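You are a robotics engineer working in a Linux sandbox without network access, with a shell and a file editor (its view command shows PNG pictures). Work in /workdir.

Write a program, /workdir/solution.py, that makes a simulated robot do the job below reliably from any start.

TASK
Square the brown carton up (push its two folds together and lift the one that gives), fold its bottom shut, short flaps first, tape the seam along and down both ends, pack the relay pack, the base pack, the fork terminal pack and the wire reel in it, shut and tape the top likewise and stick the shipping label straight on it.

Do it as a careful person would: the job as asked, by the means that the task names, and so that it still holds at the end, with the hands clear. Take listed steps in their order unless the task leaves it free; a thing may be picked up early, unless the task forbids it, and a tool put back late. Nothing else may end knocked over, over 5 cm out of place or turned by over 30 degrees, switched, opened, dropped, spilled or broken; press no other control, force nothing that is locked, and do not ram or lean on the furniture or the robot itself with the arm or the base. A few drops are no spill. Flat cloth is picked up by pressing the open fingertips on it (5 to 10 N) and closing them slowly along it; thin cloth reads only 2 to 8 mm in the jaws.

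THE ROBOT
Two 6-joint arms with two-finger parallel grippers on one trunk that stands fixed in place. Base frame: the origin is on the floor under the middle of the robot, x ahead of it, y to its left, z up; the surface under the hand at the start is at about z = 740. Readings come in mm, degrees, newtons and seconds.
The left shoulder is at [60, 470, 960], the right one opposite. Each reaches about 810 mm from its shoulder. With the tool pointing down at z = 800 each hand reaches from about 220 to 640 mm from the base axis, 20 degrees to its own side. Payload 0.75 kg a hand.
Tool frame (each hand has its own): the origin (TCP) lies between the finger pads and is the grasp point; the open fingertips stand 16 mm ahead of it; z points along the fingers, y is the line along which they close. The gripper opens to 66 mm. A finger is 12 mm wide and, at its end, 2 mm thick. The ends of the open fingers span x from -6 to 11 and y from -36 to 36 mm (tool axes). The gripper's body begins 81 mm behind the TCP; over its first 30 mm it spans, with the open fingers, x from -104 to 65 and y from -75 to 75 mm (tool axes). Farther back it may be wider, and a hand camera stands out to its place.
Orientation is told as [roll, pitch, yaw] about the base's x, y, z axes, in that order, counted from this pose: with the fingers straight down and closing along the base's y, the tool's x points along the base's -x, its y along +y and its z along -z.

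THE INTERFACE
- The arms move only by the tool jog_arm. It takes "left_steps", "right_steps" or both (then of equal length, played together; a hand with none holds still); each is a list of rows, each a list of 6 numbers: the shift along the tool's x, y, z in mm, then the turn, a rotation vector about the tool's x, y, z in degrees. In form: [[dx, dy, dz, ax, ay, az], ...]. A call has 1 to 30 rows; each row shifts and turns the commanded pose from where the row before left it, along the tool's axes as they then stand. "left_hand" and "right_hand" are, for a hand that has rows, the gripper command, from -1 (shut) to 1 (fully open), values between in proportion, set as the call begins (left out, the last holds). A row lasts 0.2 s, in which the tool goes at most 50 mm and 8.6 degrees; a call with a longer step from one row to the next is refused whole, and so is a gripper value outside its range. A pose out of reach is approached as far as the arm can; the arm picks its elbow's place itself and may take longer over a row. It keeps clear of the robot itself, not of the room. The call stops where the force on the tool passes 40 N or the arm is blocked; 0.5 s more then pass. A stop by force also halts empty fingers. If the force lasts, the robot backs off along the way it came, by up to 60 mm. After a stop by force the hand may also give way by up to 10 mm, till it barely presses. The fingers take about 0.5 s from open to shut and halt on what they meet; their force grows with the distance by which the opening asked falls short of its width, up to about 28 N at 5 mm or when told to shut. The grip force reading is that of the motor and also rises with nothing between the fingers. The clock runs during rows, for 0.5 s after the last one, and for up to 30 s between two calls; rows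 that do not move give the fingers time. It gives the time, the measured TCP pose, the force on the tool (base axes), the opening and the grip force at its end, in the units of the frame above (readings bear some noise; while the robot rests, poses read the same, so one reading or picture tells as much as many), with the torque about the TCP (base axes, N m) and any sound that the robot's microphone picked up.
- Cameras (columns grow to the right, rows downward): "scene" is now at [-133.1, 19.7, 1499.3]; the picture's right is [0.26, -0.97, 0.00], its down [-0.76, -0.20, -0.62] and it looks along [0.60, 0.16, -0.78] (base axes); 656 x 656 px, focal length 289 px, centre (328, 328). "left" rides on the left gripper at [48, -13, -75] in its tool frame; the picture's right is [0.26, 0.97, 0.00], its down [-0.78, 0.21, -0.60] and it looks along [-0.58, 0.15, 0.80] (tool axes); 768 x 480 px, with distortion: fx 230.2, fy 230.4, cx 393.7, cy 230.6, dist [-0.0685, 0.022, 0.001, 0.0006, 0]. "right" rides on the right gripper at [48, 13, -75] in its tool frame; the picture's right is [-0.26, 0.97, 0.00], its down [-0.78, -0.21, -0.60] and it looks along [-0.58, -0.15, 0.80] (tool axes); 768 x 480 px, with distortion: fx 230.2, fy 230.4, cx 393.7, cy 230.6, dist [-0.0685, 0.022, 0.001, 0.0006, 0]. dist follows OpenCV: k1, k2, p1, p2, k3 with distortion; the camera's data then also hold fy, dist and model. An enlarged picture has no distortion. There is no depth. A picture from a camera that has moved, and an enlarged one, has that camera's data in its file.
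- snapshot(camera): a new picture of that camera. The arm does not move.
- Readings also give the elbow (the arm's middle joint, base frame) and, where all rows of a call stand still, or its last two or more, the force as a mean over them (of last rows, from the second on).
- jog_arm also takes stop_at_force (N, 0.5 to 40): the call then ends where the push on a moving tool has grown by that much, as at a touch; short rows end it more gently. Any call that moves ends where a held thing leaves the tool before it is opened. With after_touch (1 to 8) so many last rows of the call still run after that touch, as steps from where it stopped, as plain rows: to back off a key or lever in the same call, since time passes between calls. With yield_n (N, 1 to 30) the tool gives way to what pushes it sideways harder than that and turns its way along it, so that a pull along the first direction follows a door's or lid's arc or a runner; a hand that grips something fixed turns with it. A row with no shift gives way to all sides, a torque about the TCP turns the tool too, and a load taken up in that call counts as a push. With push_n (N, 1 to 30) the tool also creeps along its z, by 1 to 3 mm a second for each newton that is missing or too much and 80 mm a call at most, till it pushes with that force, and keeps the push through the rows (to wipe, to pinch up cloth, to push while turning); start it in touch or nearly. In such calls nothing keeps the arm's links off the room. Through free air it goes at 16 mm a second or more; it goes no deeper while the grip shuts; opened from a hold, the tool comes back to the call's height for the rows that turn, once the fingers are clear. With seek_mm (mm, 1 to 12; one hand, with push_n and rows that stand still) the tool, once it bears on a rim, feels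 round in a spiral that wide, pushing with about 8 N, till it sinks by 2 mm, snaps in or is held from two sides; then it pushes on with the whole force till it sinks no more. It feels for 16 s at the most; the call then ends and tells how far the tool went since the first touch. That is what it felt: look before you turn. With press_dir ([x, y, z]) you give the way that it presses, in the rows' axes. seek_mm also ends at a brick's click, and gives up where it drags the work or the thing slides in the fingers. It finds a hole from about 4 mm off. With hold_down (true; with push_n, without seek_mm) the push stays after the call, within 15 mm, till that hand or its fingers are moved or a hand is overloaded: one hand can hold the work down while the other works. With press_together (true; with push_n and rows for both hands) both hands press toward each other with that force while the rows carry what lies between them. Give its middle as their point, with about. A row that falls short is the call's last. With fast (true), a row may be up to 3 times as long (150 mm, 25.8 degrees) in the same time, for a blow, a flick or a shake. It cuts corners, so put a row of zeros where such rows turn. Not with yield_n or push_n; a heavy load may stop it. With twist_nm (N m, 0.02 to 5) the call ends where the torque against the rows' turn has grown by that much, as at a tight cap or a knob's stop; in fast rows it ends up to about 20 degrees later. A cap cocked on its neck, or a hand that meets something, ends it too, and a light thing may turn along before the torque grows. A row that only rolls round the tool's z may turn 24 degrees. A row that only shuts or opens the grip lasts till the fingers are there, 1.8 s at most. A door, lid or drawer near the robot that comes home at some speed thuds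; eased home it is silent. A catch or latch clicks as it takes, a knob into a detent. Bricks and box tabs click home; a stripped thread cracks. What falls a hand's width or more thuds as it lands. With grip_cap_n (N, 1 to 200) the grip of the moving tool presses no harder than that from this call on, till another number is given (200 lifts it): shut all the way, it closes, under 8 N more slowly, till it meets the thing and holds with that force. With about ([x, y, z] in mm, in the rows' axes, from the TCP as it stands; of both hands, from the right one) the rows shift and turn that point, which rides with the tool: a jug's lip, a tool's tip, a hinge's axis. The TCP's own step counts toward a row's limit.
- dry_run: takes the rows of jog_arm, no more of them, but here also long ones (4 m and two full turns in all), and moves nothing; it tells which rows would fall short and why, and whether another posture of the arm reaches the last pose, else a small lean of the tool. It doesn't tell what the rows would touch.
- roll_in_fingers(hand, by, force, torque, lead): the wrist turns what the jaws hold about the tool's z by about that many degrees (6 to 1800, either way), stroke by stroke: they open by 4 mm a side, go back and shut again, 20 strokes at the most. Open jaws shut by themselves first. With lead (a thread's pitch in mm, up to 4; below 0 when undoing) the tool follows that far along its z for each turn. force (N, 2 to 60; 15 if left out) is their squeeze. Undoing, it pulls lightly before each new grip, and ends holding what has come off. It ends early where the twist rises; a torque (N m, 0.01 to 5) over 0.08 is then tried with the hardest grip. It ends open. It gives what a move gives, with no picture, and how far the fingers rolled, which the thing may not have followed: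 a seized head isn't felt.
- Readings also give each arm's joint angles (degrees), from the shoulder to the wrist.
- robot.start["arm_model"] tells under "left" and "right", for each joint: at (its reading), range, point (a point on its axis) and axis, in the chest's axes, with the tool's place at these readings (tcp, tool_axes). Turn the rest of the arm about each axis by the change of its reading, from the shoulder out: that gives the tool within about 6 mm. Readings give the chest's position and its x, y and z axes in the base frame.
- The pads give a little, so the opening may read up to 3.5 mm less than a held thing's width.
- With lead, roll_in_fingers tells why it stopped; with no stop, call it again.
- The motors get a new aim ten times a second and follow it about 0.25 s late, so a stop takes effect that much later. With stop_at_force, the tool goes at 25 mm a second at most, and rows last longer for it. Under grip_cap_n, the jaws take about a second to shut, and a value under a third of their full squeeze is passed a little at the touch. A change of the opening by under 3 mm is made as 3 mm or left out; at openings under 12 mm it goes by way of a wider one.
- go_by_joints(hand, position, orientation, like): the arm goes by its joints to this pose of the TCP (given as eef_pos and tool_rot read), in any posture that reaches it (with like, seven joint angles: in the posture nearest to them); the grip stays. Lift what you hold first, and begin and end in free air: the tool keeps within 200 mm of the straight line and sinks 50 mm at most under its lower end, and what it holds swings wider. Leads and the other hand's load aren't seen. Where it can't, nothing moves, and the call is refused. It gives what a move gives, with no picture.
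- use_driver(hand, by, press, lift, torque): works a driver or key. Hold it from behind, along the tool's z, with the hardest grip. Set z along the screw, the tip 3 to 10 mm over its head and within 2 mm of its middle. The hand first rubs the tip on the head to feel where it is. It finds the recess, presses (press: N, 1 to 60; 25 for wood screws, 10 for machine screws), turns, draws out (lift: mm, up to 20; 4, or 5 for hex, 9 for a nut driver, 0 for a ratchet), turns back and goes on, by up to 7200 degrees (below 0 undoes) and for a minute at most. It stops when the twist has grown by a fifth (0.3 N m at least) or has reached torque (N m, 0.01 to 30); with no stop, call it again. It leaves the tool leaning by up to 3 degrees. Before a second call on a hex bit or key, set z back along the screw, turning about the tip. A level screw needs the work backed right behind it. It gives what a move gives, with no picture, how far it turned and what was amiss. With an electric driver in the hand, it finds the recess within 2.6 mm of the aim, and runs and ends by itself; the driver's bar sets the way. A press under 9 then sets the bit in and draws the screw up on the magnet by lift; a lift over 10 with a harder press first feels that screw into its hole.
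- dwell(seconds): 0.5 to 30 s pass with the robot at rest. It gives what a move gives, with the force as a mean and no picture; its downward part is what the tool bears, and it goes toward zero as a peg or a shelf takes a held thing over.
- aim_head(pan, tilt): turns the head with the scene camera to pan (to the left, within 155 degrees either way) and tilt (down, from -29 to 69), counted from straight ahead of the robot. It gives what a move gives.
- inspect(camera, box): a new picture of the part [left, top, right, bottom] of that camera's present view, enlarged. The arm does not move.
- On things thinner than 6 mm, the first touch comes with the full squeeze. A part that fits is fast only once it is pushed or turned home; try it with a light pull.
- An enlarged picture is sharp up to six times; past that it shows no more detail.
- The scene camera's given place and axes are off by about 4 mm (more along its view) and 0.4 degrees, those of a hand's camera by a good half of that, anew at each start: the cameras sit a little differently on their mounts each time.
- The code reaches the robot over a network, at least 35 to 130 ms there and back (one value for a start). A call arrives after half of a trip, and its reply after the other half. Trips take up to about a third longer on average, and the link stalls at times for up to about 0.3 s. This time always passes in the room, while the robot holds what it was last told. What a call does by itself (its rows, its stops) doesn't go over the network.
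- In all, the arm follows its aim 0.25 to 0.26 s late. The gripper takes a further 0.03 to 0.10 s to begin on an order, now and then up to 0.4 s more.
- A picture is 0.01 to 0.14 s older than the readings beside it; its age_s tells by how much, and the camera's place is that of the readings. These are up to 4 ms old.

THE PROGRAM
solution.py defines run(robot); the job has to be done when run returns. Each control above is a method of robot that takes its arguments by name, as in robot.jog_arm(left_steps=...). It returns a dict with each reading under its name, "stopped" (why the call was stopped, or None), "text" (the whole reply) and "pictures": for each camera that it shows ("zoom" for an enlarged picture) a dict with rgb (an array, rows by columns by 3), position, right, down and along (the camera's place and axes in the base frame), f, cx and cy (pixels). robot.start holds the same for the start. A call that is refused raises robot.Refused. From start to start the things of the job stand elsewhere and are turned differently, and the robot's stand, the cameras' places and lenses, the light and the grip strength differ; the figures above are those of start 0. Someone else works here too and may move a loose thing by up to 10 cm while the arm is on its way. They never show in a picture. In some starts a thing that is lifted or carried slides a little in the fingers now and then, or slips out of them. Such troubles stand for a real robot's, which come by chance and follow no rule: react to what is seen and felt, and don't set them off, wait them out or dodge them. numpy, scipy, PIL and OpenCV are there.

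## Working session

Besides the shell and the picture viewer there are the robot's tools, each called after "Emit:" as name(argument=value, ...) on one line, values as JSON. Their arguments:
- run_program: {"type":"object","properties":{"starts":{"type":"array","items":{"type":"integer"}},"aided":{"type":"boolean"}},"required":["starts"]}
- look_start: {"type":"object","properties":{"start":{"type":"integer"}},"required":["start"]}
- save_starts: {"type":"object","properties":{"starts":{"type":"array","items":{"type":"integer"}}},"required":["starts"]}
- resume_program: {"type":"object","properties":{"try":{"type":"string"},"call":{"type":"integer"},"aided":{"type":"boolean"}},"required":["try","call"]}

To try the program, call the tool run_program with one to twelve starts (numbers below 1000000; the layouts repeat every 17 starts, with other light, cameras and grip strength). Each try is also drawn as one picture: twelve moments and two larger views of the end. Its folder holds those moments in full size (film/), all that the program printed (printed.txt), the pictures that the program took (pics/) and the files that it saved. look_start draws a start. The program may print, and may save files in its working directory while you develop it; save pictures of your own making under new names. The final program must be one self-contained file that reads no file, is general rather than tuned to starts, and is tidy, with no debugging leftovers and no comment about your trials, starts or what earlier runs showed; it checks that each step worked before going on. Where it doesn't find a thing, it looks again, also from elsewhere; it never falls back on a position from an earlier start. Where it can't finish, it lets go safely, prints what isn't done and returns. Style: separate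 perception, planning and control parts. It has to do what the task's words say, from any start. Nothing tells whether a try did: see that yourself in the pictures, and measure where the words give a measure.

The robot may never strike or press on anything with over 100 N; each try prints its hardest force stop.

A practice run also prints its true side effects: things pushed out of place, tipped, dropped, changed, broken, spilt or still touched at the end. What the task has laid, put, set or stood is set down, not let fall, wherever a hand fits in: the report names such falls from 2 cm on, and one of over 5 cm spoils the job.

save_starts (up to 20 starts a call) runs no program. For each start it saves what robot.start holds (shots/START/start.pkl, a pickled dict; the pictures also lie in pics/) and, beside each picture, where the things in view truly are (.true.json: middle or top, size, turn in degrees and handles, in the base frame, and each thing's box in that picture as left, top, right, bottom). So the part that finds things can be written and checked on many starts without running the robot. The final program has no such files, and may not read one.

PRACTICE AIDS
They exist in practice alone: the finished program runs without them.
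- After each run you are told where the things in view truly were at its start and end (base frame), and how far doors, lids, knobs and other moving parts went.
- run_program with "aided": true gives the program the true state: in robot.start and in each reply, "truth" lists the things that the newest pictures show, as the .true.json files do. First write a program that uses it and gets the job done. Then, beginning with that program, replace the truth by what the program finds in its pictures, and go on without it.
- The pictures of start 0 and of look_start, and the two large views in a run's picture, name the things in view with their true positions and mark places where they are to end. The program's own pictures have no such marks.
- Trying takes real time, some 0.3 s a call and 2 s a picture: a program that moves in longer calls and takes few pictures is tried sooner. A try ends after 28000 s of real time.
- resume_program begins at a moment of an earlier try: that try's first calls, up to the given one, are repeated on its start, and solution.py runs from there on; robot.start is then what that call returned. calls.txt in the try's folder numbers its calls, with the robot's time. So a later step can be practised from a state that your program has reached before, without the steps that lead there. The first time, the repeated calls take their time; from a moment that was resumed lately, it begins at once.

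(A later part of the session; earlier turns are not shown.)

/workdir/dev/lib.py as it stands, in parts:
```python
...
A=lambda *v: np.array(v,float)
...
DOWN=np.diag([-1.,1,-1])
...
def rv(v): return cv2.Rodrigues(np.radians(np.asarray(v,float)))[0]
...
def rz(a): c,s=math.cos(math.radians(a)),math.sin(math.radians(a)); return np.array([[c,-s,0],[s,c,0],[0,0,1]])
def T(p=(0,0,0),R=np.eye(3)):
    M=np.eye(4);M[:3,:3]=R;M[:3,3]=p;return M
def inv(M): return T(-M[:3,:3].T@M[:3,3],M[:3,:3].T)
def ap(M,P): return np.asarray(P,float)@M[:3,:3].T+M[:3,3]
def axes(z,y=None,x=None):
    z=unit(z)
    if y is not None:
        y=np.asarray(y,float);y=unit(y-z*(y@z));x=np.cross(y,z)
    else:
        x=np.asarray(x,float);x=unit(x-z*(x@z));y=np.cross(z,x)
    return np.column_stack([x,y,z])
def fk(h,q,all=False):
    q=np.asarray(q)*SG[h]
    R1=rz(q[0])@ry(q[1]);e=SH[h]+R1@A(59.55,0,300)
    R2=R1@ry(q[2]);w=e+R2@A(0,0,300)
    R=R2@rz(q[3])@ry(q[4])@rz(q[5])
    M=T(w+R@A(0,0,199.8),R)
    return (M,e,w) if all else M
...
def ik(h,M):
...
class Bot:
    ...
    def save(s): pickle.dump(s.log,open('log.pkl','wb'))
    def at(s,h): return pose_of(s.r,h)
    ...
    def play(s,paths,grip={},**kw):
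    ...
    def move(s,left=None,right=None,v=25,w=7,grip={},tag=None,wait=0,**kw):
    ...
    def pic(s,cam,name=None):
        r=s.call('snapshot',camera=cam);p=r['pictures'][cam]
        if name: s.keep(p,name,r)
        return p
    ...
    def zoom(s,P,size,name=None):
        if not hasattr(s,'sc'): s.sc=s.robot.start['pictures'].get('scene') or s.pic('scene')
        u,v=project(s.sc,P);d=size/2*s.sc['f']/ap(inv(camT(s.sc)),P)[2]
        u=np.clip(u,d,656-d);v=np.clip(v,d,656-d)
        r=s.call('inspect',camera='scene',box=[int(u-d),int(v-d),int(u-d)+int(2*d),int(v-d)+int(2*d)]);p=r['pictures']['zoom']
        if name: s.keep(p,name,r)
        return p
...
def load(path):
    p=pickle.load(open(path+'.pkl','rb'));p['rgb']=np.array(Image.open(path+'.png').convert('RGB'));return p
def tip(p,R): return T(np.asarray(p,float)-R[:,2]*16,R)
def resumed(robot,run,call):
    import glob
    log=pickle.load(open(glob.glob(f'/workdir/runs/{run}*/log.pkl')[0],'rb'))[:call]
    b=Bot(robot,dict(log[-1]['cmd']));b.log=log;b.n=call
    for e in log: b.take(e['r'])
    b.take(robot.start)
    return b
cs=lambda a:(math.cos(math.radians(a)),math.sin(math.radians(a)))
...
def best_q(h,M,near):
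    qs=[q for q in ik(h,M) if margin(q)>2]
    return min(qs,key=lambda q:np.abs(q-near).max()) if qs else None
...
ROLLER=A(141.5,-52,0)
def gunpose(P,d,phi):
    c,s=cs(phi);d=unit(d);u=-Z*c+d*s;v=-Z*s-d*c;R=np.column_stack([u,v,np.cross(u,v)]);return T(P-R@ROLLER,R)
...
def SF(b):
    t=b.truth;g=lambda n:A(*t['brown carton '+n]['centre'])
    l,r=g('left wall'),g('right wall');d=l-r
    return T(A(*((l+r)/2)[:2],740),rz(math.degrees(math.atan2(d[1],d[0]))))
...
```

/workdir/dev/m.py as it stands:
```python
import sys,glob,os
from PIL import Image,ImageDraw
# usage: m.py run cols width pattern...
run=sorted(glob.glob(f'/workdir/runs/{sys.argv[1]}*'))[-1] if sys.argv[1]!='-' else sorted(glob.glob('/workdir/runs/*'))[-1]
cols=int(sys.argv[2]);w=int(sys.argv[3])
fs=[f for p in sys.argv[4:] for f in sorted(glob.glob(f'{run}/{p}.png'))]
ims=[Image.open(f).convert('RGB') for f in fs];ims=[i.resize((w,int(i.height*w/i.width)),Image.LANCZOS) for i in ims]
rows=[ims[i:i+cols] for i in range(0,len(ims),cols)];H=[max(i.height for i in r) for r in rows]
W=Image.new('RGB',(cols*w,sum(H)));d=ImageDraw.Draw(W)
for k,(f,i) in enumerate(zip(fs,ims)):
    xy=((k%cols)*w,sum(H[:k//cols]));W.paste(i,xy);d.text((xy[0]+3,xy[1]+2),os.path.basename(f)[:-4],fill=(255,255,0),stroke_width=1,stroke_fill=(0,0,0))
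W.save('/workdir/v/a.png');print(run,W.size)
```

Emit:
resume_program(try="036_start10", call=108, aided=true)

```text
start 10: the program crashed; ended at 274 s after 4 calls; force stops 0; side effects: spares carton back bottom is still touched; spares carton front bottom is still touched; spares gun is still touched; picture: runs/038_start10/film.png
truly, at the start (base frame, mm): brown carton middle [475.0, -16.0, 742.0], turned -96.0 degrees; relay pack middle [403.0, 147.0, 759.0], turned -83.0 degrees; brown carton inside top [430.0, -11.0, 818.0], turned -96.0 degrees; base pack middle [348.0, 294.0, 757.0], turned -166.0 degrees; fork terminal pack middle [436.0, 254.0, 755.0], turned -13.0 degrees; wire reel middle [490.0, 353.0, 758.0], turned 61.0 degrees; shipping label middle [575.0, 216.0, 815.0], turned -96.0 degrees; brown carton front bottom flap middle [386.0, -6.0, 742.0], turned to 0.0 degrees (shut 90.0, open 0.0); brown carton left bottom flap middle [394.0, 28.0, 748.0], turned to 0.0 degrees (shut 90.0, open 0.0); brown carton back bottom flap middle [371.0, -156.0, 751.0], turned to 0.0 degrees (shut 90.0, open 0.0); brown carton left wall middle [479.0, 19.0, 748.0], turned to 2.0 degrees (shut 90.0, open 0.0); brown carton back wall middle [459.0, -165.0, 751.0], turned to 178.0 degrees (shut 90.0, open 0.0); label feeder middle [601.0, 214.0, 777.0], turned -96.0 degrees; brown carton left top flap middle [563.0, 10.0, 748.0], turned to 0.0 degrees (shut 90.0, open 0.0); brown carton front top flap middle [563.0, -25.0, 742.0], turned to 0.0 degrees (shut 90.0, open 0.0); brown carton back top flap middle [547.0, -174.0, 751.0], turned to 0.0 degrees (shut 90.0, open 0.0)
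truly, at the end (base frame, mm): brown carton middle [352.0, -117.0, 866.0], turned -25.0 degrees; relay pack middle [410.0, 329.0, 759.0], turned -91.0 degrees; brown carton inside top [384.0, -47.0, 911.0], turned -25.0 degrees; base pack middle [322.0, 367.0, 757.0], turned -130.0 degrees; fork terminal pack middle [440.0, 387.0, 755.0], turned -1.0 degrees; wire reel middle [490.0, 353.0, 758.0], turned 61.0 degrees; shipping label middle [576.0, 217.0, 815.0], turned -96.0 degrees; brown carton back bottom flap middle [402.0, -13.0, 916.0], turned to 90.4 degrees (shut 90.0, open 0.0); brown carton front bottom flap middle [368.0, -82.0, 917.0], turned to 90.1 degrees (shut 90.0, open 0.0); brown carton left bottom flap middle [318.0, -17.0, 912.0], turned to 90.8 degrees (shut 90.0, open 0.0); red tape gun middle [485.0, -90.0, 1061.0], turned -29.0 degrees; brown carton right bottom flap middle [452.0, -78.0, 912.0], turned to 91.3 degrees (shut 90.0, open 0.0); brown carton back wall middle [418.0, 22.0, 866.0], turned to 90.9 degrees (shut 90.0, open 0.0); brown carton left wall middle [283.0, -1.0, 866.0], turned to 89.1 degrees (shut 90.0, open 0.0); brown carton right wall middle [487.0, -94.0, 866.0], turned to 89.1 degrees (shut 90.0, open 0.0); brown carton left top flap middle [284.0, -1.0, 781.0], turned to 1.3 degrees (shut 90.0, open 0.0)
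truly, parts that move: brown carton front bottom flap turns from 90 (shut) to 0 (open) degrees: 0 at the start, 0 to 90.2 on the way, 90.1 at the end; brown carton left bottom flap turns from 90 (shut) to 0 (open) degrees: 0 at the start, 0 to 91 on the way, 90.8 at the end; brown carton back bottom flap turns from 90 (shut) to 0 (open) degrees: 0 at the start, 0 to 90.4 on the way, 90.4 at the end; brown carton left wall turns from 90 (shut) to 0 (open) degrees: 2 at the start, 2 to 89.1 on the way, 89.1 at the end; brown carton back wall turns from 90 (shut) to 0 (open) degrees: 178 at the start, 90.9 to 178 on the way, 90.9 at the end; brown carton left top flap turns from 90 (shut) to 0 (open) degrees: 0 at the start, 0 to 1.3 on the way, 1.3 at the end; brown carton front top flap turns from 90 (shut) to 0 (open) degrees: 0 at the start, -1.5 to 0 on the way, -1.2 at the end; brown carton back top flap turns from 90 (shut) to 0 (open) degrees: 0 at the start, 0 to 0 on the way, 0 at the end
 [17, 20, 147], [-49, 12, -157], [-105, 24, -111], [-123, 41, -102]]
0 [[20, 25, 159], [-26, 20, -166], [-71, 26, -131], [-94, 39, -117], [-107, 53, -112]]
122 [[-19, 24, -156], [-53, 32, -132], [-73, 44, -123], [-85, 55, -121], [-95, 65, -121]]
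109 -105 186 -20 rol [-115.3   -0.4  177.9] phi -20 w [1.9 1.9] F [ -9. -13.  -2.] S [0. 0.] [90.1, 90.4]
  ! 110 ['right hand out of reach, approached as far as the arm can: row 3 (row 3: joint 6 at its end (1 is at the shoulder); short by 9.0 mm and 2.0 degrees)']
goj it found no way there; nothing moved
Traceback (most recent call last):
  File "/workdir/dev/lib.py", line 121, in play
    try: goj(s,h,s.cmd[h])
         ~~~^^^^^^^^^^^^^^
  File "/workdir/dev/lib.py", line 198, in goj
    r=b.call('go_by_joints',hand=h,position=[float(v) for v in M[:3,3]],orientation=[float(v) for v in rpy(M)],like=[float(v) for v in np.insert(q,2,0)]);b.cmd[h]=M
  File "/workdir/dev/lib.py", line 86, in call
    r=getattr(s.robot,name)(**kw);s.n+=1;s.take(r)
Refused: it found no way there; nothing moved

During handling of the above exception, another exception occurred:

Traceback (most recent call last):
  File "solution.py", line 11, in run
    b.move(right=g(x,z,phi,-2),v=8,w=3);st(f'{x} {z} {phi}')
    ~~~~~~^^^^^^^^^^^^^^^^^^^^^^^^^^^^^
  File "/workdir/dev/lib.py", line 136, in move
    r=s.play(paths,grip,**kw)
  File "/workdir/dev/lib.py", line 122, in play
    except Exception as e: print('goj',e);goj(s,h,s.at(h));break
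                                          ~~~^^^^^^^^^^^^^
  File "/workdir/dev/lib.py", line 198, in goj
    r=b.call('go_by_joints',hand=h,position=[float(v) for v in M[:3,3]],orientation=[float(v) for v in rpy(M)],like=[float(v) for v in np.insert(q,2,0)]);b.cmd[h]=M
  File "/workdir/dev/lib.py", line 86, in call
    r=getattr(s.robot,name)(**kw);s.n+=1;s.take(r)
Refused: it found no way there; nothing moved
```

```bash
cd /workdir; python3 dev/m.py - 3 520 't?'
```

```text
Traceback (most recent call last):
AttributeError: '_idat' object has no attribute 'fileno'

During handling of the above exception, another exception occurred:

Traceback (most recent call last):
  File "/workdir/dev/m.py", line 12, in <module>
    W.save('/workdir/v/a.png');print(run,W.size)
    ~~~~~~^^^^^^^^^^^^^^^^^^^^
ValueError: cannot write empty image
```

View /workdir/v/a.png

```bash
cd /workdir; python3 dev/m.py 010 3 560 'g?'
```

```text
/workdir/runs/010_start10 (1680, 910)
```

View /workdir/v/a.png

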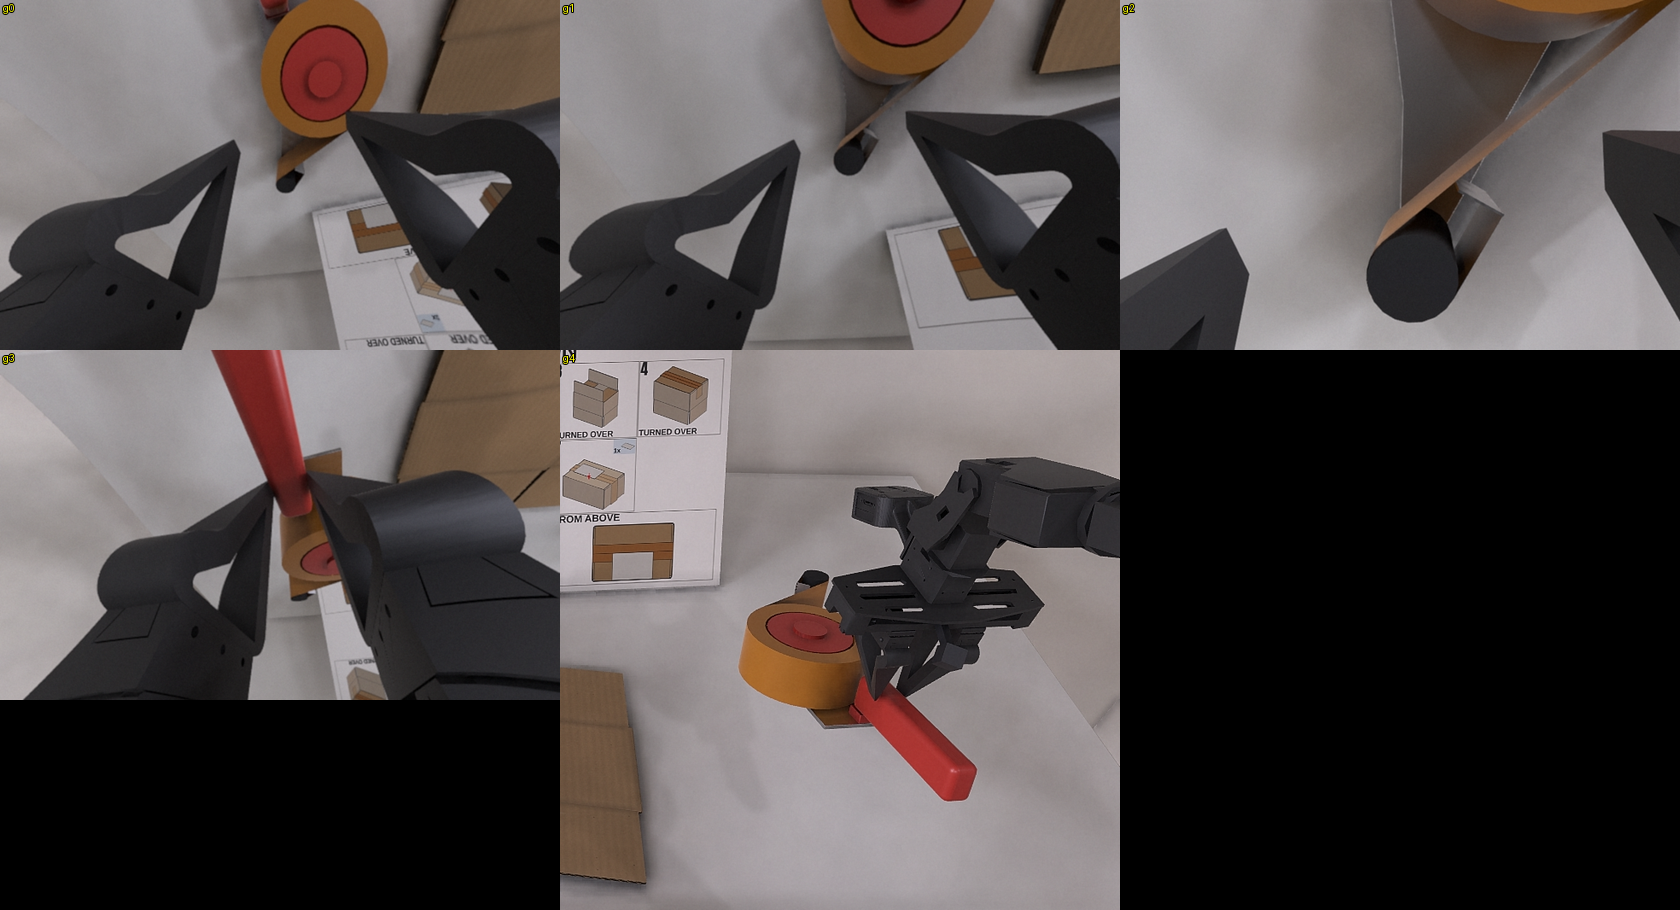

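```bash
cd /workdir; python3 - <<'E'
import sys; sys.path.insert(0,'/workdir/dev')
from lib import *
log=pickle.load(open('runs/037_start10/log.pkl','rb'));R=rz(155)
for i,e in enumerate(log):
    r=e['r']
    if i>=96 and i<125 and e['name']=='jog_arm': print(i+1,np.array(r['right_wrist_force'])@R,np.array2string(np.array(r['right_moment'])@R,precision=2),r['right_opening'],r['right_grasp_force'],np.array(r['left_wrist_force'])@R,r['left_eef_pos'])
E
cat > dev/tp.py <<'E'
from lib import *
def setup(b):
    S=SF(b);d=S[:3,0];H=T((-54.9,-16.5,-15.7),rv((10,-29.2,-4.9))@DOWN)
    def g(x,z,phi,y=0):
        q=ik('right',gunpose(ap(S,(x,y,z)),d,phi)@H)[0]
        return fk('right',q-A(0,1.3,1.2,0,0,0))
    def st(tag):
        t=b.truth['red tape gun'];G=b.at('right')@inv(H);L=inv(S)@G;fl=[b.truth[f'brown carton {n} bottom flap']['now'] for n in ('front','back')]
        c=ap(inv(S),t['centre']);v=c-ap(inv(S),t['handles'][0]);ph=math.degrees(math.atan2(v[0],-v[2]))+10.5
        print(b.n,tag,'rol',ap(L,ROLLER),'true x',round(c[0]+141.5*cs(ph)[1]+52*cs(ph)[0]),'phi',round(math.degrees(math.atan2(L[0,0],-L[2,0]))),round(ph),'w',100*L[[0,2],2],'F',np.round(b.f('right')@S[:3,:3]),'M',round(float(np.array(b.r['right_moment'])@S[:3,1]),2),'o',b.r['right_opening'],'S',ap(inv(S),SF(b)[:3,3])[:2],min(fl))
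    def L(y,z,t,x=15): return S@tip((x,y,z),axes((0,cs(t)[0],-cs(t)[1]),x=(0,0,-1)))
    def flip(M,n=14):
        M0=b.cmd['right'];q0=best_q('right',M0,b.q('right'));q1=ik('right',M)[1 if q0[4]>0 else 0];r=ap(inv(H),ROLLER);P=[]
        for t in np.linspace(0,1,n+1)[1:]:
            q=q0+(q1-q0)*t;want=ap(M0,r)*(1-t)+ap(M,r)*t
            for _ in range(5):
                f=lambda q:ap(fk('right',q),r);J=np.column_stack([(f(q+np.eye(6)[i]*.1)-f(q))*10 for i in range(3)]);q[:3]+=np.linalg.solve(J,want-f(q))
            P.append(fk('right',q))
        b.play({'right':P});print(b.q('right'),q1)
    return S,g,st,L,flip
E
cat > solution.py <<'E'
import sys; sys.path.insert(0,'/workdir/dev')
from tp import *
def run(robot):
    b=resumed(robot,'036',108)
    try:
        S,g,st,L,flip=setup(b)
        flip(g(-105,192,-55,-2),20);st('flip')
        k=0
        for x,z,phi in ((-90,190,-55),(-75,186,-55),(-60,186,-55),(-45,186,-55)):
            b.move(right=g(x,z,phi,-2),v=8,w=3);st(f'{x} {z} {phi}')
            if x in (-90,-45): b.zoom(ap(S,(0,0,200)),400,f't{k}');k+=1
        b.pic('left','t3')
    finally: b.save()
E
```

```text
97 [ 1.5  2.5 -0.9] [ 0.05 -0.14  0.11] 19.6 31.0 [ 4.7 -2.5 20.6] [381.7, -27.9, 934.6]
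98 [ -9.  -12.1  -5.8] [-0.01 -0.09  0.17] 19.6 31.5 [ 4. -3. 21.] [381.7, -27.9, 934.6]
99 [-12.4 -11.8  -5.8] [-0.07  0.33  0.17] 19.6 30.8 [ 3.4 -3.  20.6] [381.7, -28.0, 934.6]
100 [-12.2 -11.5  -6.9] [-0.11  0.67  0.24] 19.6 31.0 [ 4.7 -2.5 21.2] [381.7, -28.0, 934.6]
101 [ -6.   -2.8 -11. ] [-0.2   0.88  0.12] 19.6 31.4 [ 4.2 -1.5 21. ] [381.6, -28.1, 934.6]
104 [ -5.2  -0.7 -10.8] [-0.21  0.83  0.13] 19.8 30.8 [ 3.4 -2.6 20.8] [381.6, -28.1, 934.6]
106 [ -3.7  -0.7 -10.4] [-0.16  0.63  0.11] 19.8 31.5 [ 4.3 -2.6 21.1] [381.6, -28.1, 934.6]
108 [-10.6 -11.7   2.1] [0.08 0.57 0.12] 19.8 30.9 [ 3.4 -2.5 20.5] [381.6, -28.2, 934.6]
110 [-12.8  -8.3   4.2] [0.04 0.69 0.07] 19.8 31.2 [ 3.9 -2.7 20.4] [381.6, -28.2, 934.6]
112 [-12.9  -7.3   5. ] [0.2  1.15 0.27] 20.7 30.4 [ 3.6 -2.3 21.2] [381.6, -28.2, 934.6]
113 [-2.5  5.   2.7] [-0.08  1.65 -0.18] 23.5 31.0 [ 4.5 -2.6 20.7] [381.6, -28.2, 934.6]
114 [-17.1  -7.    5.7] [-0.15  1.73  0.26] 24.2 30.9 [ 3.6 -2.1 19.8] [381.5, -28.2, 934.6]
115 [-16.2  -4.    8.1] [0.24 1.81 0.3 ] 24.8 31.2 [ 3.1 -2.7 20.6] [381.5, -28.3, 934.6]
116 [-1.9  7.4  4.5] [ 0.53  1.25 -0.08] 25.1 30.9 [ 3.9 -2.6 21.5] [381.7, -28.0, 934.5]
119 [-4.9  1.6  3.6] [0.01 0.7  0.02] 24.4 31.1 [-8.3  5.6  1.8] [383.0, 9.5, 935.2]
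121 [-3.8  1.9  4.4] [0.07 0.64 0.13] 24.2 31.4 [ 7.1 -3.2 22.3] [397.5, 13.9, 933.9]
122 [-19.6  -5.1   9.1] [0.14 2.23 0.16] 25.1 30.7 [ 7.4 -1.6 22.3] [397.4, 13.9, 933.8]
123 [-4.8 -8.7  3.8] [ 0.03 -0.47  0.07] 19.1 31.5 [ 6.3 -2.1 22.4] [397.4, 13.7, 933.6]
124 [-5.5 -8.5  4.2] [ 0.19 -0.26  0.14] 19.1 31.2 [ 7.4 -2.1 21.8] [397.5, 13.7, 933.6]
```

Emit:
resume_program(try="036_start10", call=108, aided=true)

```text
start 10: the program ran to its end; ended at 280 s after 9 calls; force stops 0; side effects: spares carton back bottom is still touched; spares carton front bottom is still touched; spares gun is still touched; picture: runs/039_start10/film.png
truly, at the start (base frame, mm): brown carton middle [475.0, -16.0, 742.0], turned -96.0 degrees; relay pack middle [403.0, 147.0, 759.0], turned -83.0 degrees; brown carton inside top [430.0, -11.0, 818.0], turned -96.0 degrees; base pack middle [348.0, 294.0, 757.0], turned -166.0 degrees; fork terminal pack middle [436.0, 254.0, 755.0], turned -13.0 degrees; wire reel middle [490.0, 353.0, 758.0], turned 61.0 degrees; shipping label middle [575.0, 216.0, 815.0], turned -96.0 degrees; brown carton front bottom flap middle [386.0, -6.0, 742.0], turned to 0.0 degrees (shut 90.0, open 0.0); brown carton left bottom flap middle [394.0, 28.0, 748.0], turned to 0.0 degrees (shut 90.0, open 0.0); brown carton back bottom flap middle [371.0, -156.0, 751.0], turned to 0.0 degrees (shut 90.0, open 0.0); brown carton left wall middle [479.0, 19.0, 748.0], turned to 2.0 degrees (shut 90.0, open 0.0); brown carton back wall middle [459.0, -165.0, 751.0], turned to 178.0 degrees (shut 90.0, open 0.0); label feeder middle [601.0, 214.0, 777.0], turned -96.0 degrees; brown carton left top flap middle [563.0, 10.0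, 748.0], turned to 0.0 degrees (shut 90.0, open 0.0); brown carton front top flap middle [563.0, -25.0, 742.0], turned to 0.0 degrees (shut 90.0, open 0.0); brown carton back top flap middle [547.0, -174.0, 751.0], turned to 0.0 degrees (shut 90.0, open 0.0)
truly, at the end (base frame, mm): brown carton middle [352.0, -117.0, 866.0], turned -25.0 degrees; relay pack middle [410.0, 329.0, 759.0], turned -91.0 degrees; base pack middle [322.0, 367.0, 757.0], turned -130.0 degrees; fork terminal pack middle [440.0, 387.0, 755.0], turned -1.0 degrees; wire reel middle [490.0, 353.0, 758.0], turned 61.0 degrees; shipping label middle [576.0, 217.0, 815.0], turned -96.0 degrees; brown carton back bottom flap middle [402.0, -13.0, 916.0], turned to 90.4 degrees (shut 90.0, open 0.0); brown carton front bottom flap middle [368.0, -82.0, 917.0], turned to 90.2 degrees (shut 90.0, open 0.0); brown carton left bottom flap middle [318.0, -17.0, 912.0], turned to 90.8 degrees (shut 90.0, open 0.0); red tape gun middle [369.0, -36.0, 1051.0], turned -25.0 degrees; brown carton right bottom flap middle [452.0, -78.0, 912.0], turned to 91.3 degrees (shut 90.0, open 0.0); brown carton back wall middle [418.0, 22.0, 866.0], turned to 90.9 degrees (shut 90.0, open 0.0); brown carton left wall middle [283.0, -1.0, 866.0], turned to 89.1 degrees (shut 90.0, open 0.0); brown carton right wall middle [487.0, -94.0, 866.0], turned to 89.1 degrees (shut 90.0, open 0.0); brown carton left top flap middle [284.0, -1.0, 781.0], turned to 1.3 degrees (shut 90.0, open 0.0); brown carton front top flap middle [352.0, -118.0, 778.0], turned to -1.2 degrees (shut 90.0, open 0.0)
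truly, parts that move: brown carton front bottom flap turns from 90 (shut) to 0 (open) degrees: 0 at the start, 0 to 90.2 on the way, 90.2 at the end; brown carton left bottom flap turns from 90 (shut) to 0 (open) degrees: 0 at the start, 0 to 90.8 on the way, 90.8 at the end; brown carton back bottom flap turns from 90 (shut) to 0 (open) degrees: 0 at the start, 0 to 90.4 on the way, 90.4 at the end; brown carton left wall turns from 90 (shut) to 0 (open) degrees: 2 at the start, 2 to 89.1 on the way, 89.1 at the end; brown carton back wall turns from 90 (shut) to 0 (open) degrees: 178 at the start, 90.9 to 178 on the way, 90.9 at the end; brown carton left top flap turns from 90 (shut) to 0 (open) degrees: 0 at the start, 0 to 1.3 on the way, 1.3 at the end; brown carton front top flap turns from 90 (shut) to 0 (open) degrees: 0 at the start, -1.2 to 0 on the way, -1.2 at the end; brown carton back top flap turns from 90 (shut) to 0 (open) degrees: 0 at the start, 0 to 0 on the way, 0 at the end
[ 67.1   7.7 110.2  63.5 -34.2  75.6] [ 67.4   6.8 108.9  63.7 -35.   74.4]
109 flip rol [-102.8   -3.4  191.5] true x -103 phi -54 -55 w [-0.3 -1.1] F [-2.  9. -4.] M -0.26 o 19.6 S [0. 0.] 90.1
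110 -90 190 -55 rol [-89.8  -4.3 191.5] true x -91 phi -54 -56 w [ 0.1 -1.1] F [-2. 10. -4.] M -0.14 o 19.6 S [0. 0.] 90.1
113 -75 186 -55 rol [-79.   -4.1 191.4] true x -81 phi -55 -57 w [ 0.6 -1.5] F [-2.  7. -1.] M 0.25 o 19.6 S [0. 0.] 90.1
114 -60 186 -55 rol [-74.3  -0.2 191.1] true x -77 phi -55 -57 w [ 2.4 -1.3] F [-6. 11. -2.] M 0.27 o 19.6 S [0. 0.] 90.2
115 -45 186 -55 rol [-68.5   3.5 190.3] true x -72 phi -55 -57 w [ 4.4 -1.2] F [-7. 11. -2.] M 0.4 o 19.6 S [0. 0.] 90.2
```

```bash
cd /workdir; python3 dev/m.py - 3 560 't?'
```

```text
/workdir/runs/039_start10 (1680, 560)
```

View /workdir/v/a.png

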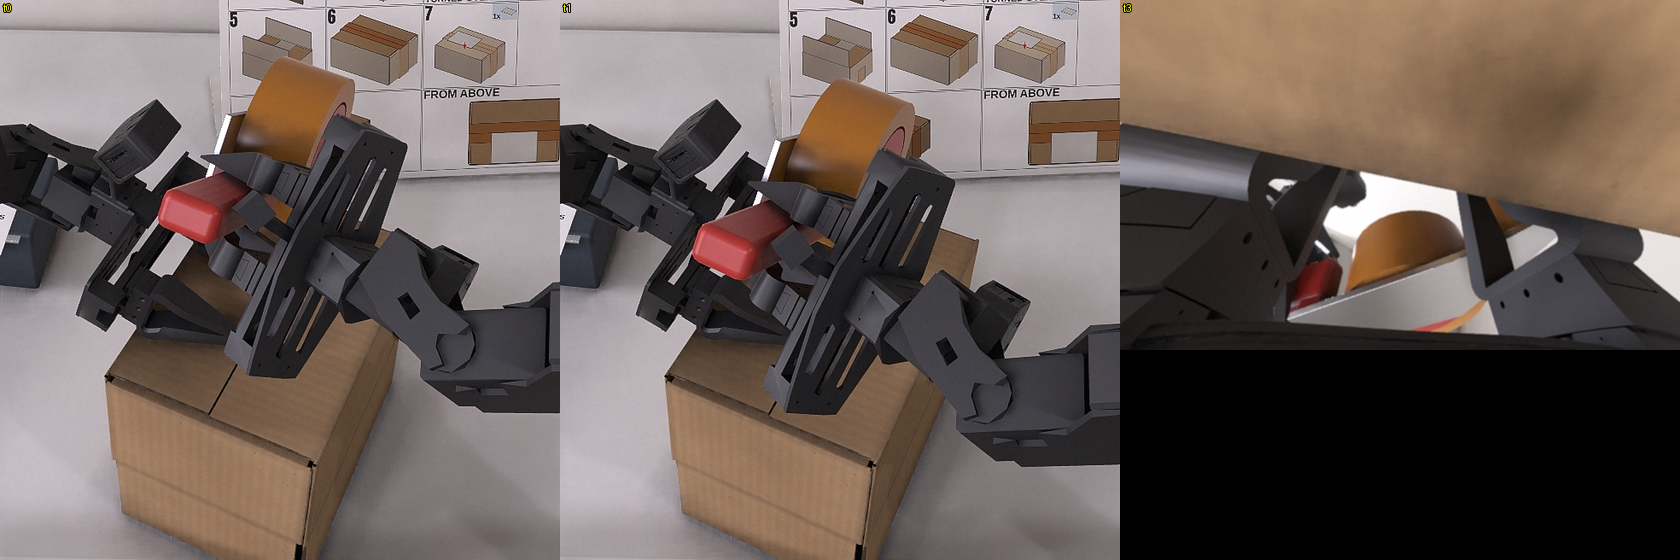

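```bash
cd /workdir; cat > solution.py <<'E'
import sys; sys.path.insert(0,'/workdir/dev')
from tp import *
def run(robot):
    b=resumed(robot,'039',115)
    try:
        S,g,st,L,flip=setup(b)
        b.move(right=g(-72,186,-55,-2),v=8);st('ease')
        b.move(left=[L(14,228,20),L(-55,228,28)],v=8);st('left up')
        b.move(left=[L(-55,160,28)],v=8);st('left down');b.zoom(ap(S,(0,0,200)),400,'t0')
        for x in (-45,-30,-15,0,20,40): b.move(right=g(x,186,-55,-6),v=8,w=3);st(f'{x}')
        b.zoom(ap(S,(0,0,200)),400,'t1')
    finally: b.save()
E
```

```text
(no output)
```

Emit:
resume_program(try="039_start10", call=115, aided=true)

```text
start 10: the program ran to its end; ended at 295 s after 12 calls; force stops 0; side effects: spares carton back bottom is still touched; spares gun is still touched; picture: runs/040_start10/film.png
truly, at the start (base frame, mm): brown carton middle [475.0, -16.0, 742.0], turned -96.0 degrees; relay pack middle [403.0, 147.0, 759.0], turned -83.0 degrees; brown carton inside top [430.0, -11.0, 818.0], turned -96.0 degrees; base pack middle [348.0, 294.0, 757.0], turned -166.0 degrees; fork terminal pack middle [436.0, 254.0, 755.0], turned -13.0 degrees; wire reel middle [490.0, 353.0, 758.0], turned 61.0 degrees; shipping label middle [575.0, 216.0, 815.0], turned -96.0 degrees; brown carton front bottom flap middle [386.0, -6.0, 742.0], turned to 0.0 degrees (shut 90.0, open 0.0); brown carton left bottom flap middle [394.0, 28.0, 748.0], turned to 0.0 degrees (shut 90.0, open 0.0); brown carton back bottom flap middle [371.0, -156.0, 751.0], turned to 0.0 degrees (shut 90.0, open 0.0); brown carton left wall middle [479.0, 19.0, 748.0], turned to 2.0 degrees (shut 90.0, open 0.0); brown carton back wall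 middle [459.0, -165.0, 751.0], turned to 178.0 degrees (shut 90.0, open 0.0); label feeder middle [601.0, 214.0, 777.0], turned -96.0 degrees; brown carton left top flap middle [563.0, 10.0, 748.0], turned to 0.0 degrees (shut 90.0, open 0.0); brown carton front top flap middle [563.0, -25.0, 742.0], turned to 0.0 degrees (shut 90.0, open 0.0); brown carton back top flap middle [547.0, -174.0, 751.0], turned to 0.0 degrees (shut 90.0, open 0.0)
truly, at the end (base frame, mm): brown carton middle [355.0, -108.0, 866.0], turned -25.0 degrees; relay pack middle [410.0, 329.0, 759.0], turned -91.0 degrees; base pack middle [322.0, 367.0, 757.0], turned -130.0 degrees; fork terminal pack middle [440.0, 387.0, 755.0], turned -1.0 degrees; wire reel middle [490.0, 353.0, 758.0], turned 61.0 degrees; shipping label middle [576.0, 217.0, 815.0], turned -96.0 degrees; brown carton back bottom flap middle [406.0, -3.0, 915.0], turned to 90.4 degrees (shut 90.0, open 0.0); brown carton back wall middle [421.0, 31.0, 865.0], turned to 90.9 degrees (shut 90.0, open 0.0); red tape gun middle [274.0, 14.0, 1051.0], turned -27.0 degrees; brown carton left bottom flap middle [321.0, -8.0, 912.0], turned to 90.8 degrees (shut 90.0, open 0.0); brown carton front bottom flap middle [371.0, -73.0, 916.0], turned to 90.4 degrees (shut 90.0, open 0.0); brown carton right bottom flap middle [456.0, -68.0, 911.0], turned to 91.1 degrees (shut 90.0, open 0.0); brown carton left wall middle [287.0, 8.0, 865.0], turned to 89.1 degrees (shut 90.0, open 0.0); brown carton right wall middle [490.0, -85.0, 865.0], turned to 89.1 degrees (shut 90.0, open 0.0); brown carton left top flap middle [287.0, 7.0, 780.0], turned to 1.3 degrees (shut 90.0, open 0.0); brown carton front top flap middle [354.0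, -112.0, 778.0], turned to -5.2 degrees (shut 90.0, open 0.0)
truly, parts that move: brown carton front bottom flap turns from 90 (shut) to 0 (open) degrees: 0 at the start, 0 to 90.4 on the way, 90.4 at the end; brown carton left bottom flap turns from 90 (shut) to 0 (open) degrees: 0 at the start, 0 to 90.8 on the way, 90.8 at the end; brown carton back bottom flap turns from 90 (shut) to 0 (open) degrees: 0 at the start, 0 to 90.4 on the way, 90.4 at the end; brown carton left wall turns from 90 (shut) to 0 (open) degrees: 2 at the start, 2 to 89.1 on the way, 89.1 at the end; brown carton back wall turns from 90 (shut) to 0 (open) degrees: 178 at the start, 90.9 to 178 on the way, 90.9 at the end; brown carton left top flap turns from 90 (shut) to 0 (open) degrees: 0 at the start, 0 to 1.3 on the way, 1.3 at the end; brown carton front top flap turns from 90 (shut) to 0 (open) degrees: 0 at the start, -5.2 to 0 on the way, -5.2 at the end; brown carton back top flap turns from 90 (shut) to 0 (open) degrees: 0 at the start, 0 to 0 on the way, 0 at the end
116 ease rol [-72.5  -7.1 190.1] true x -74 phi -55 -57 w [ 0.2 -0.7] F [ 2. -2.  0.] M 0.32 o 19.8 S [-0.2 -0.7] 90.2
  ! 117 ['heard: rip']
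117 left up rol [-74.9  -7.6 190.8] true x -75 phi -55 -56 w [ 0.4 -1.2] F [ 0. -3. -1.] M 0.28 o 19.6 S [ 1.2 -3.8] 90.4
118 left down rol [-74.2  -7.8 190.6] true x -74 phi -55 -56 w [ 0.1 -1.1] F [-1. -3. -0.] M 0.32 o 19.6 S [ 0.7 -5.2] 90.4
121 -45 rol [-47.1  -9.1 190.1] true x -47 phi -55 -56 w [ 0.1 -1.5] F [-3.  9. -1.] M 0.13 o 19.6 S [ 0.6 -7.4] 90.4
122 -30 rol [-31.3  -9.5 190.4] true x -32 phi -55 -56 w [ 0.1 -1.5] F [-3.  8. -3.] M 0.05 o 19.6 S [ 1.  -8.3] 90.4
123 -15 rol [-16.5  -9.2 190.2] true x -16 phi -55 -56 w [ 0.1 -1.5] F [-4. 10. -2.] M 0.09 o 19.6 S [ 1.  -8.3] 90.4
124 0 rol [ -2.   -9.7 190.3] true x -1 phi -55 -56 w [ 0.4 -1.7] F [-4.  8. -2.] M 0.16 o 19.6 S [ 1.  -9.4] 90.4
125 20 rol [ 18.7  -9.4 189.7] true x 20 phi -55 -56 w [ 0.4 -1.4] F [-3.  9. -2.] M 0.35 o 19.6 S [ 0.5 -9.6] 90.4
  ! 126 ['heard: snap, rip']
126 40 rol [ 38.5  -9.4 189.8] true x 38 phi -54 -56 w [ 0.1 -1.1] F [-5.  9. -2.] M 0.14 o 19.6 S [ 0.5 -9.6] 90.4
```

```bash
cd /workdir; python3 dev/m.py - 3 560 't?'
```

```text
/workdir/runs/040_start10 (1680, 560)
```

View /workdir/v/a.png

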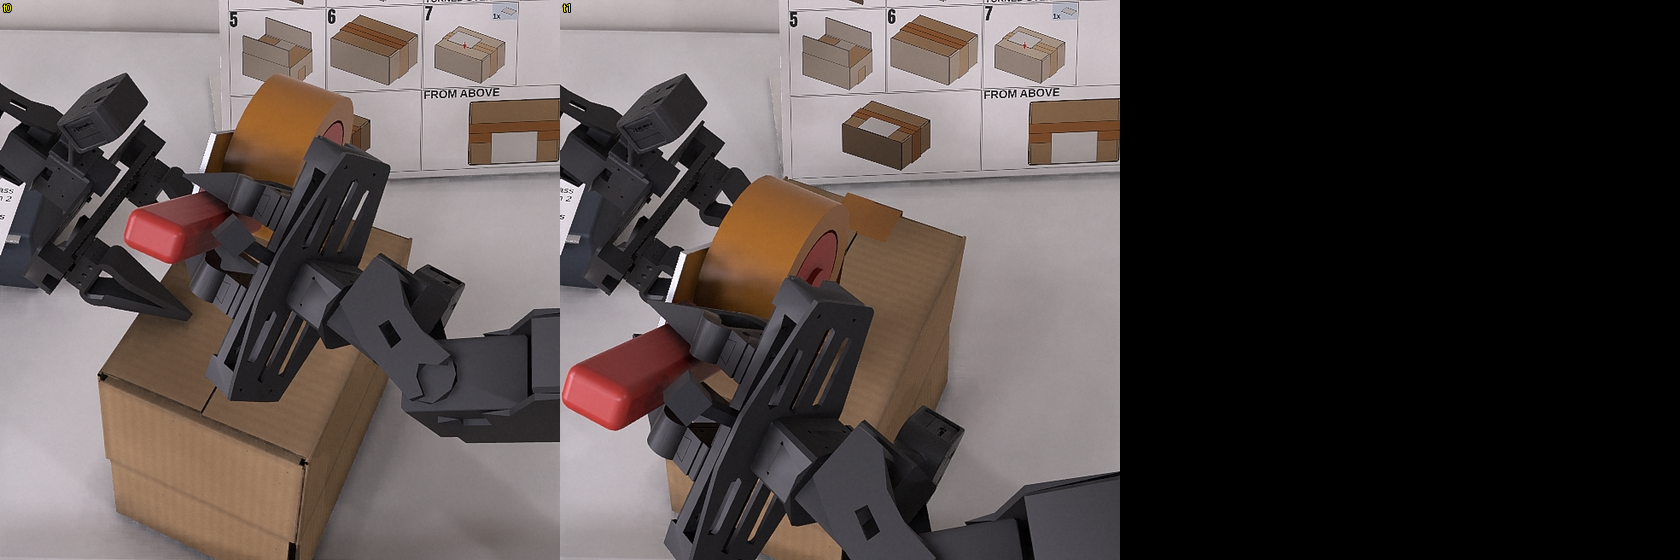

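```bash
cd /workdir; cat > solution.py <<'E'
import sys; sys.path.insert(0,'/workdir/dev')
from tp import *
def run(robot):
    n=126 if robot.start['clock']>293.5 else 124
    b=resumed(robot,'040',n)
    try:
        S,g,st,L,flip=setup(b);x=40 if n==126 else 0
        for k,z in enumerate((215,250)): b.move(right=g(x,z,-55,-6),v=8);st('up')
        b.move(right=g(x,250,-55,110),v=8);st('side')
        b.zoom(ap(S,(-30,0,200)),330,'t0');print(b.r['text'])
    finally: b.save()
E
tail -14 runs/040*/calls.txt | cut -c1-150
```

```text
114 278.9 s jog_arm
115 279.9 s jog_arm
116 281.2 s jog_arm
117 285.4 s jog_arm
118 287.8 s jog_arm
119 287.8 s snapshot
120 287.9 s inspect
121 289.5 s jog_arm
122 290.5 s jog_arm
123 291.4 s jog_arm
124 292.4 s jog_arm
125 293.6 s jog_arm
126 294.7 s jog_arm
127 294.8 s inspect
```

Emit:
resume_program(try="040_start10", call=124, aided=true)

```text
start 10: the program ran to its end; ended at 299 s after 5 calls; force stops 0; side effects: spares carton back bottom is still touched; spares gun is still touched; picture: runs/041_start10/film.png
truly, at the start (base frame, mm): brown carton middle [475.0, -16.0, 742.0], turned -96.0 degrees; relay pack middle [403.0, 147.0, 759.0], turned -83.0 degrees; brown carton inside top [430.0, -11.0, 818.0], turned -96.0 degrees; base pack middle [348.0, 294.0, 757.0], turned -166.0 degrees; fork terminal pack middle [436.0, 254.0, 755.0], turned -13.0 degrees; wire reel middle [490.0, 353.0, 758.0], turned 61.0 degrees; shipping label middle [575.0, 216.0, 815.0], turned -96.0 degrees; brown carton front bottom flap middle [386.0, -6.0, 742.0], turned to 0.0 degrees (shut 90.0, open 0.0); brown carton left bottom flap middle [394.0, 28.0, 748.0], turned to 0.0 degrees (shut 90.0, open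 0.0); brown carton back bottom flap middle [371.0, -156.0, 751.0], turned to 0.0 degrees (shut 90.0, open 0.0); brown carton left wall middle [479.0, 19.0, 748.0], turned to 2.0 degrees (shut 90.0, open 0.0); brown carton back wall middle [459.0, -165.0, 751.0], turned to 178.0 degrees (shut 90.0, open 0.0); label feeder middle [601.0, 214.0, 777.0], turned -96.0 degrees; brown carton left top flap middle [563.0, 10.0, 748.0], turned to 0.0 degrees (shut 90.0, open 0.0); brown carton front top flap middle [563.0, -25.0, 742.0], turned to 0.0 degrees (shut 90.0, open 0.0); brown carton back top flap middle [547.0, -174.0, 751.0], turned to 0.0 degrees (shut 90.0, open 0.0)
truly, at the end (base frame, mm): brown carton middle [358.0, -102.0, 866.0], turned -25.0 degrees; relay pack middle [410.0, 329.0, 759.0], turned -91.0 degrees; brown carton inside top [390.0, -32.0, 909.0], turned -25.0 degrees; base pack middle [322.0, 367.0, 757.0], turned -130.0 degrees; fork terminal pack middle [440.0, 387.0, 755.0], turned -1.0 degrees; wire reel middle [490.0, 353.0, 758.0], turned 61.0 degrees; shipping label middle [576.0, 217.0, 815.0], turned -96.0 degrees; brown carton back bottom flap middle [408.0, 3.0, 914.0], turned to 90.4 degrees (shut 90.0, open 0.0); brown carton back wall middle [424.0, 37.0, 863.0], turned to 90.9 degrees (shut 90.0, open 0.0); brown carton left bottom flap middle [324.0, -2.0, 911.0], turned to 90.8 degrees (shut 90.0, open 0.0); red tape gun middle [262.0, -93.0, 1106.0], turned -27.0 degrees; brown carton front bottom flap middle [374.0, -66.0, 916.0], turned to 90.3 degrees (shut 90.0, open 0.0); brown carton right bottom flap middle [458.0, -62.0, 911.0], turned to 91.1 degrees (shut 90.0, open 0.0); brown carton left wall middle [289.0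, 14.0, 865.0], turned to 89.1 degrees (shut 90.0, open 0.0); brown carton right wall middle [493.0, -79.0, 865.0], turned to 89.1 degrees (shut 90.0, open 0.0); brown carton back top flap middle [418.0, 25.0, 776.0], turned to 17.2 degrees (shut 90.0, open 0.0)
truly, parts that move: brown carton front bottom flap turns from 90 (shut) to 0 (open) degrees: 0 at the start, 0 to 90.4 on the way, 90.3 at the end; brown carton left bottom flap turns from 90 (shut) to 0 (open) degrees: 0 at the start, 0 to 90.8 on the way, 90.8 at the end; brown carton back bottom flap turns from 90 (shut) to 0 (open) degrees: 0 at the start, 0 to 90.4 on the way, 90.4 at the end; brown carton left wall turns from 90 (shut) to 0 (open) degrees: 2 at the start, 2 to 89.1 on the way, 89.1 at the end; brown carton back wall turns from 90 (shut) to 0 (open) degrees: 178 at the start, 90.9 to 178 on the way, 90.9 at the end; brown carton left top flap turns from 90 (shut) to 0 (open) degrees: 0 at the start, 0 to 1.3 on the way, 1.3 at the end; brown carton front top flap turns from 90 (shut) to 0 (open) degrees: 0 at the start, -4.7 to 0 on the way, -4.5 at the end; brown carton back top flap turns from 90 (shut) to 0 (open) degrees: 0 at the start, 0 to 17.2 on the way, 17.2 at the end
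125 up rol [  3.   -6.7 203.9] true x 9 phi -54 -53 w [0.5 0.1] F [-2.  6. -7.] M -0.24 o 19.1 S [-0.1 -3.4] 90.4
126 up rol [  3.   -6.7 230.9] true x 8 phi -54 -54 w [0.5 1.7] F [ -0.  -2. -11.] M -0.29 o 19.1 S [-0.1 -3.4] 90.3
  ! 127 ['heard: snap']
127 side rol [  4.8 104.1 243.1] true x 10 phi -53 -53 w [ 0.8 -0.3] F [  2. -10.  -4.] M -0.21 o 19.1 S [-0.1 -3.4] 90.3
clock: 298.9
left_eef_pos: [402.3, 13.7, 934.9]
left_tool_rot: [2.1, -65.2, -115.2]
left_wrist_force: [1.9, -2.0, 21.3]
left_moment: [0.2, 0.56, -0.09]
left_opening: 55.4
left_grasp_force: 0.1
left_joint angles: [35.0, 39.4, 0.0, 77.4, 72.0, 68.9, -111.8]
left_elbow: [254.1, 334.0, 1154.0]
right_eef_pos: [223.3, -59.9, 1128.9]
right_tool_rot: [77.1, 38.4, -62.3]
right_wrist_force: [2.3, 10.1, -3.7]
right_moment: [0.21, 0.14, 0.2]
right_opening: 19.1
right_grasp_force: 30.8
right_joint angles: [89.3, -8.8, 0.0, 118.7, 87.5, -52.3, 56.5]
right_elbow: [59.8, -456.8, 1266.1]
right joints allow a turn about the tool's z of: [120.0, -230.0]
chest position: [-0.2, 0.1, 960.0]
chest axes: [[1.0, 0.0, 0.0002], [0.0, 1.0, 0.0], [-0.0002, 0.0, 1.0]]
head pan, tilt: [1.0, 41.9]
heard: snap
stops so far: 1, the hardest at 43 N
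```

```bash
cd /workdir; python3 dev/m.py - 1 760 't?'
```

```text
/workdir/runs/041_start10 (760, 760)
```

View /workdir/v/a.png

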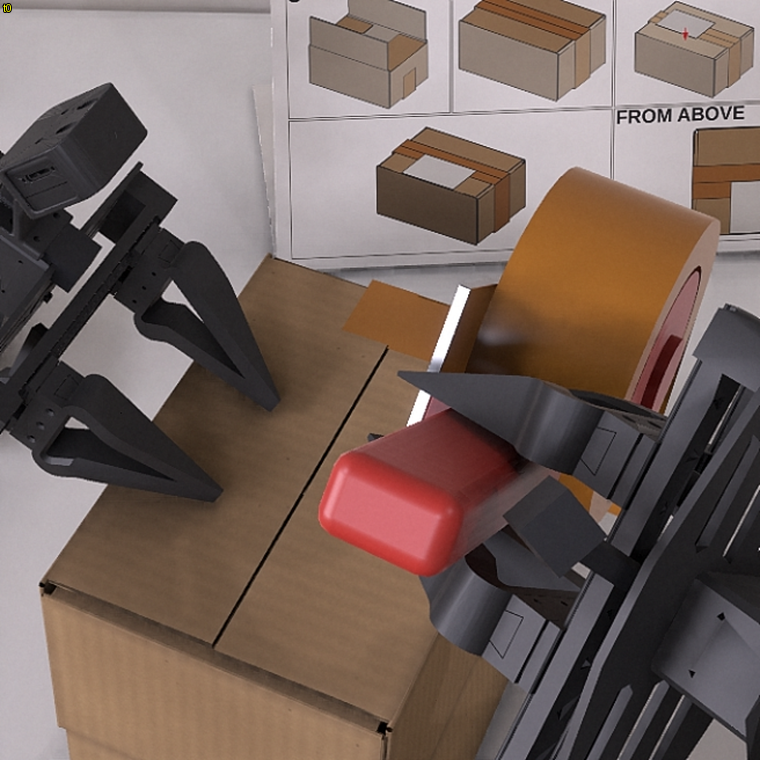

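```bash
cd /workdir; cat > solution.py <<'E'
import sys; sys.path.insert(0,'/workdir/dev')
from tp import *
def run(robot):
    n=124 if robot.start['clock']>290 else 116
    b=resumed(robot,'040',n)
    try:
        S,g,st,L,flip=setup(b);x=0 if n==124 else -72
        for k,z in enumerate((205,225,250,290)):
            b.move(right=g(x,z,-55,-6),v=8);st('up')
            if k>1: b.pic('left',f't{k}')
        b.zoom(ap(S,(-30,0,200)),330,'t9')
    finally: b.save()
E
```

```text
(no output)
```

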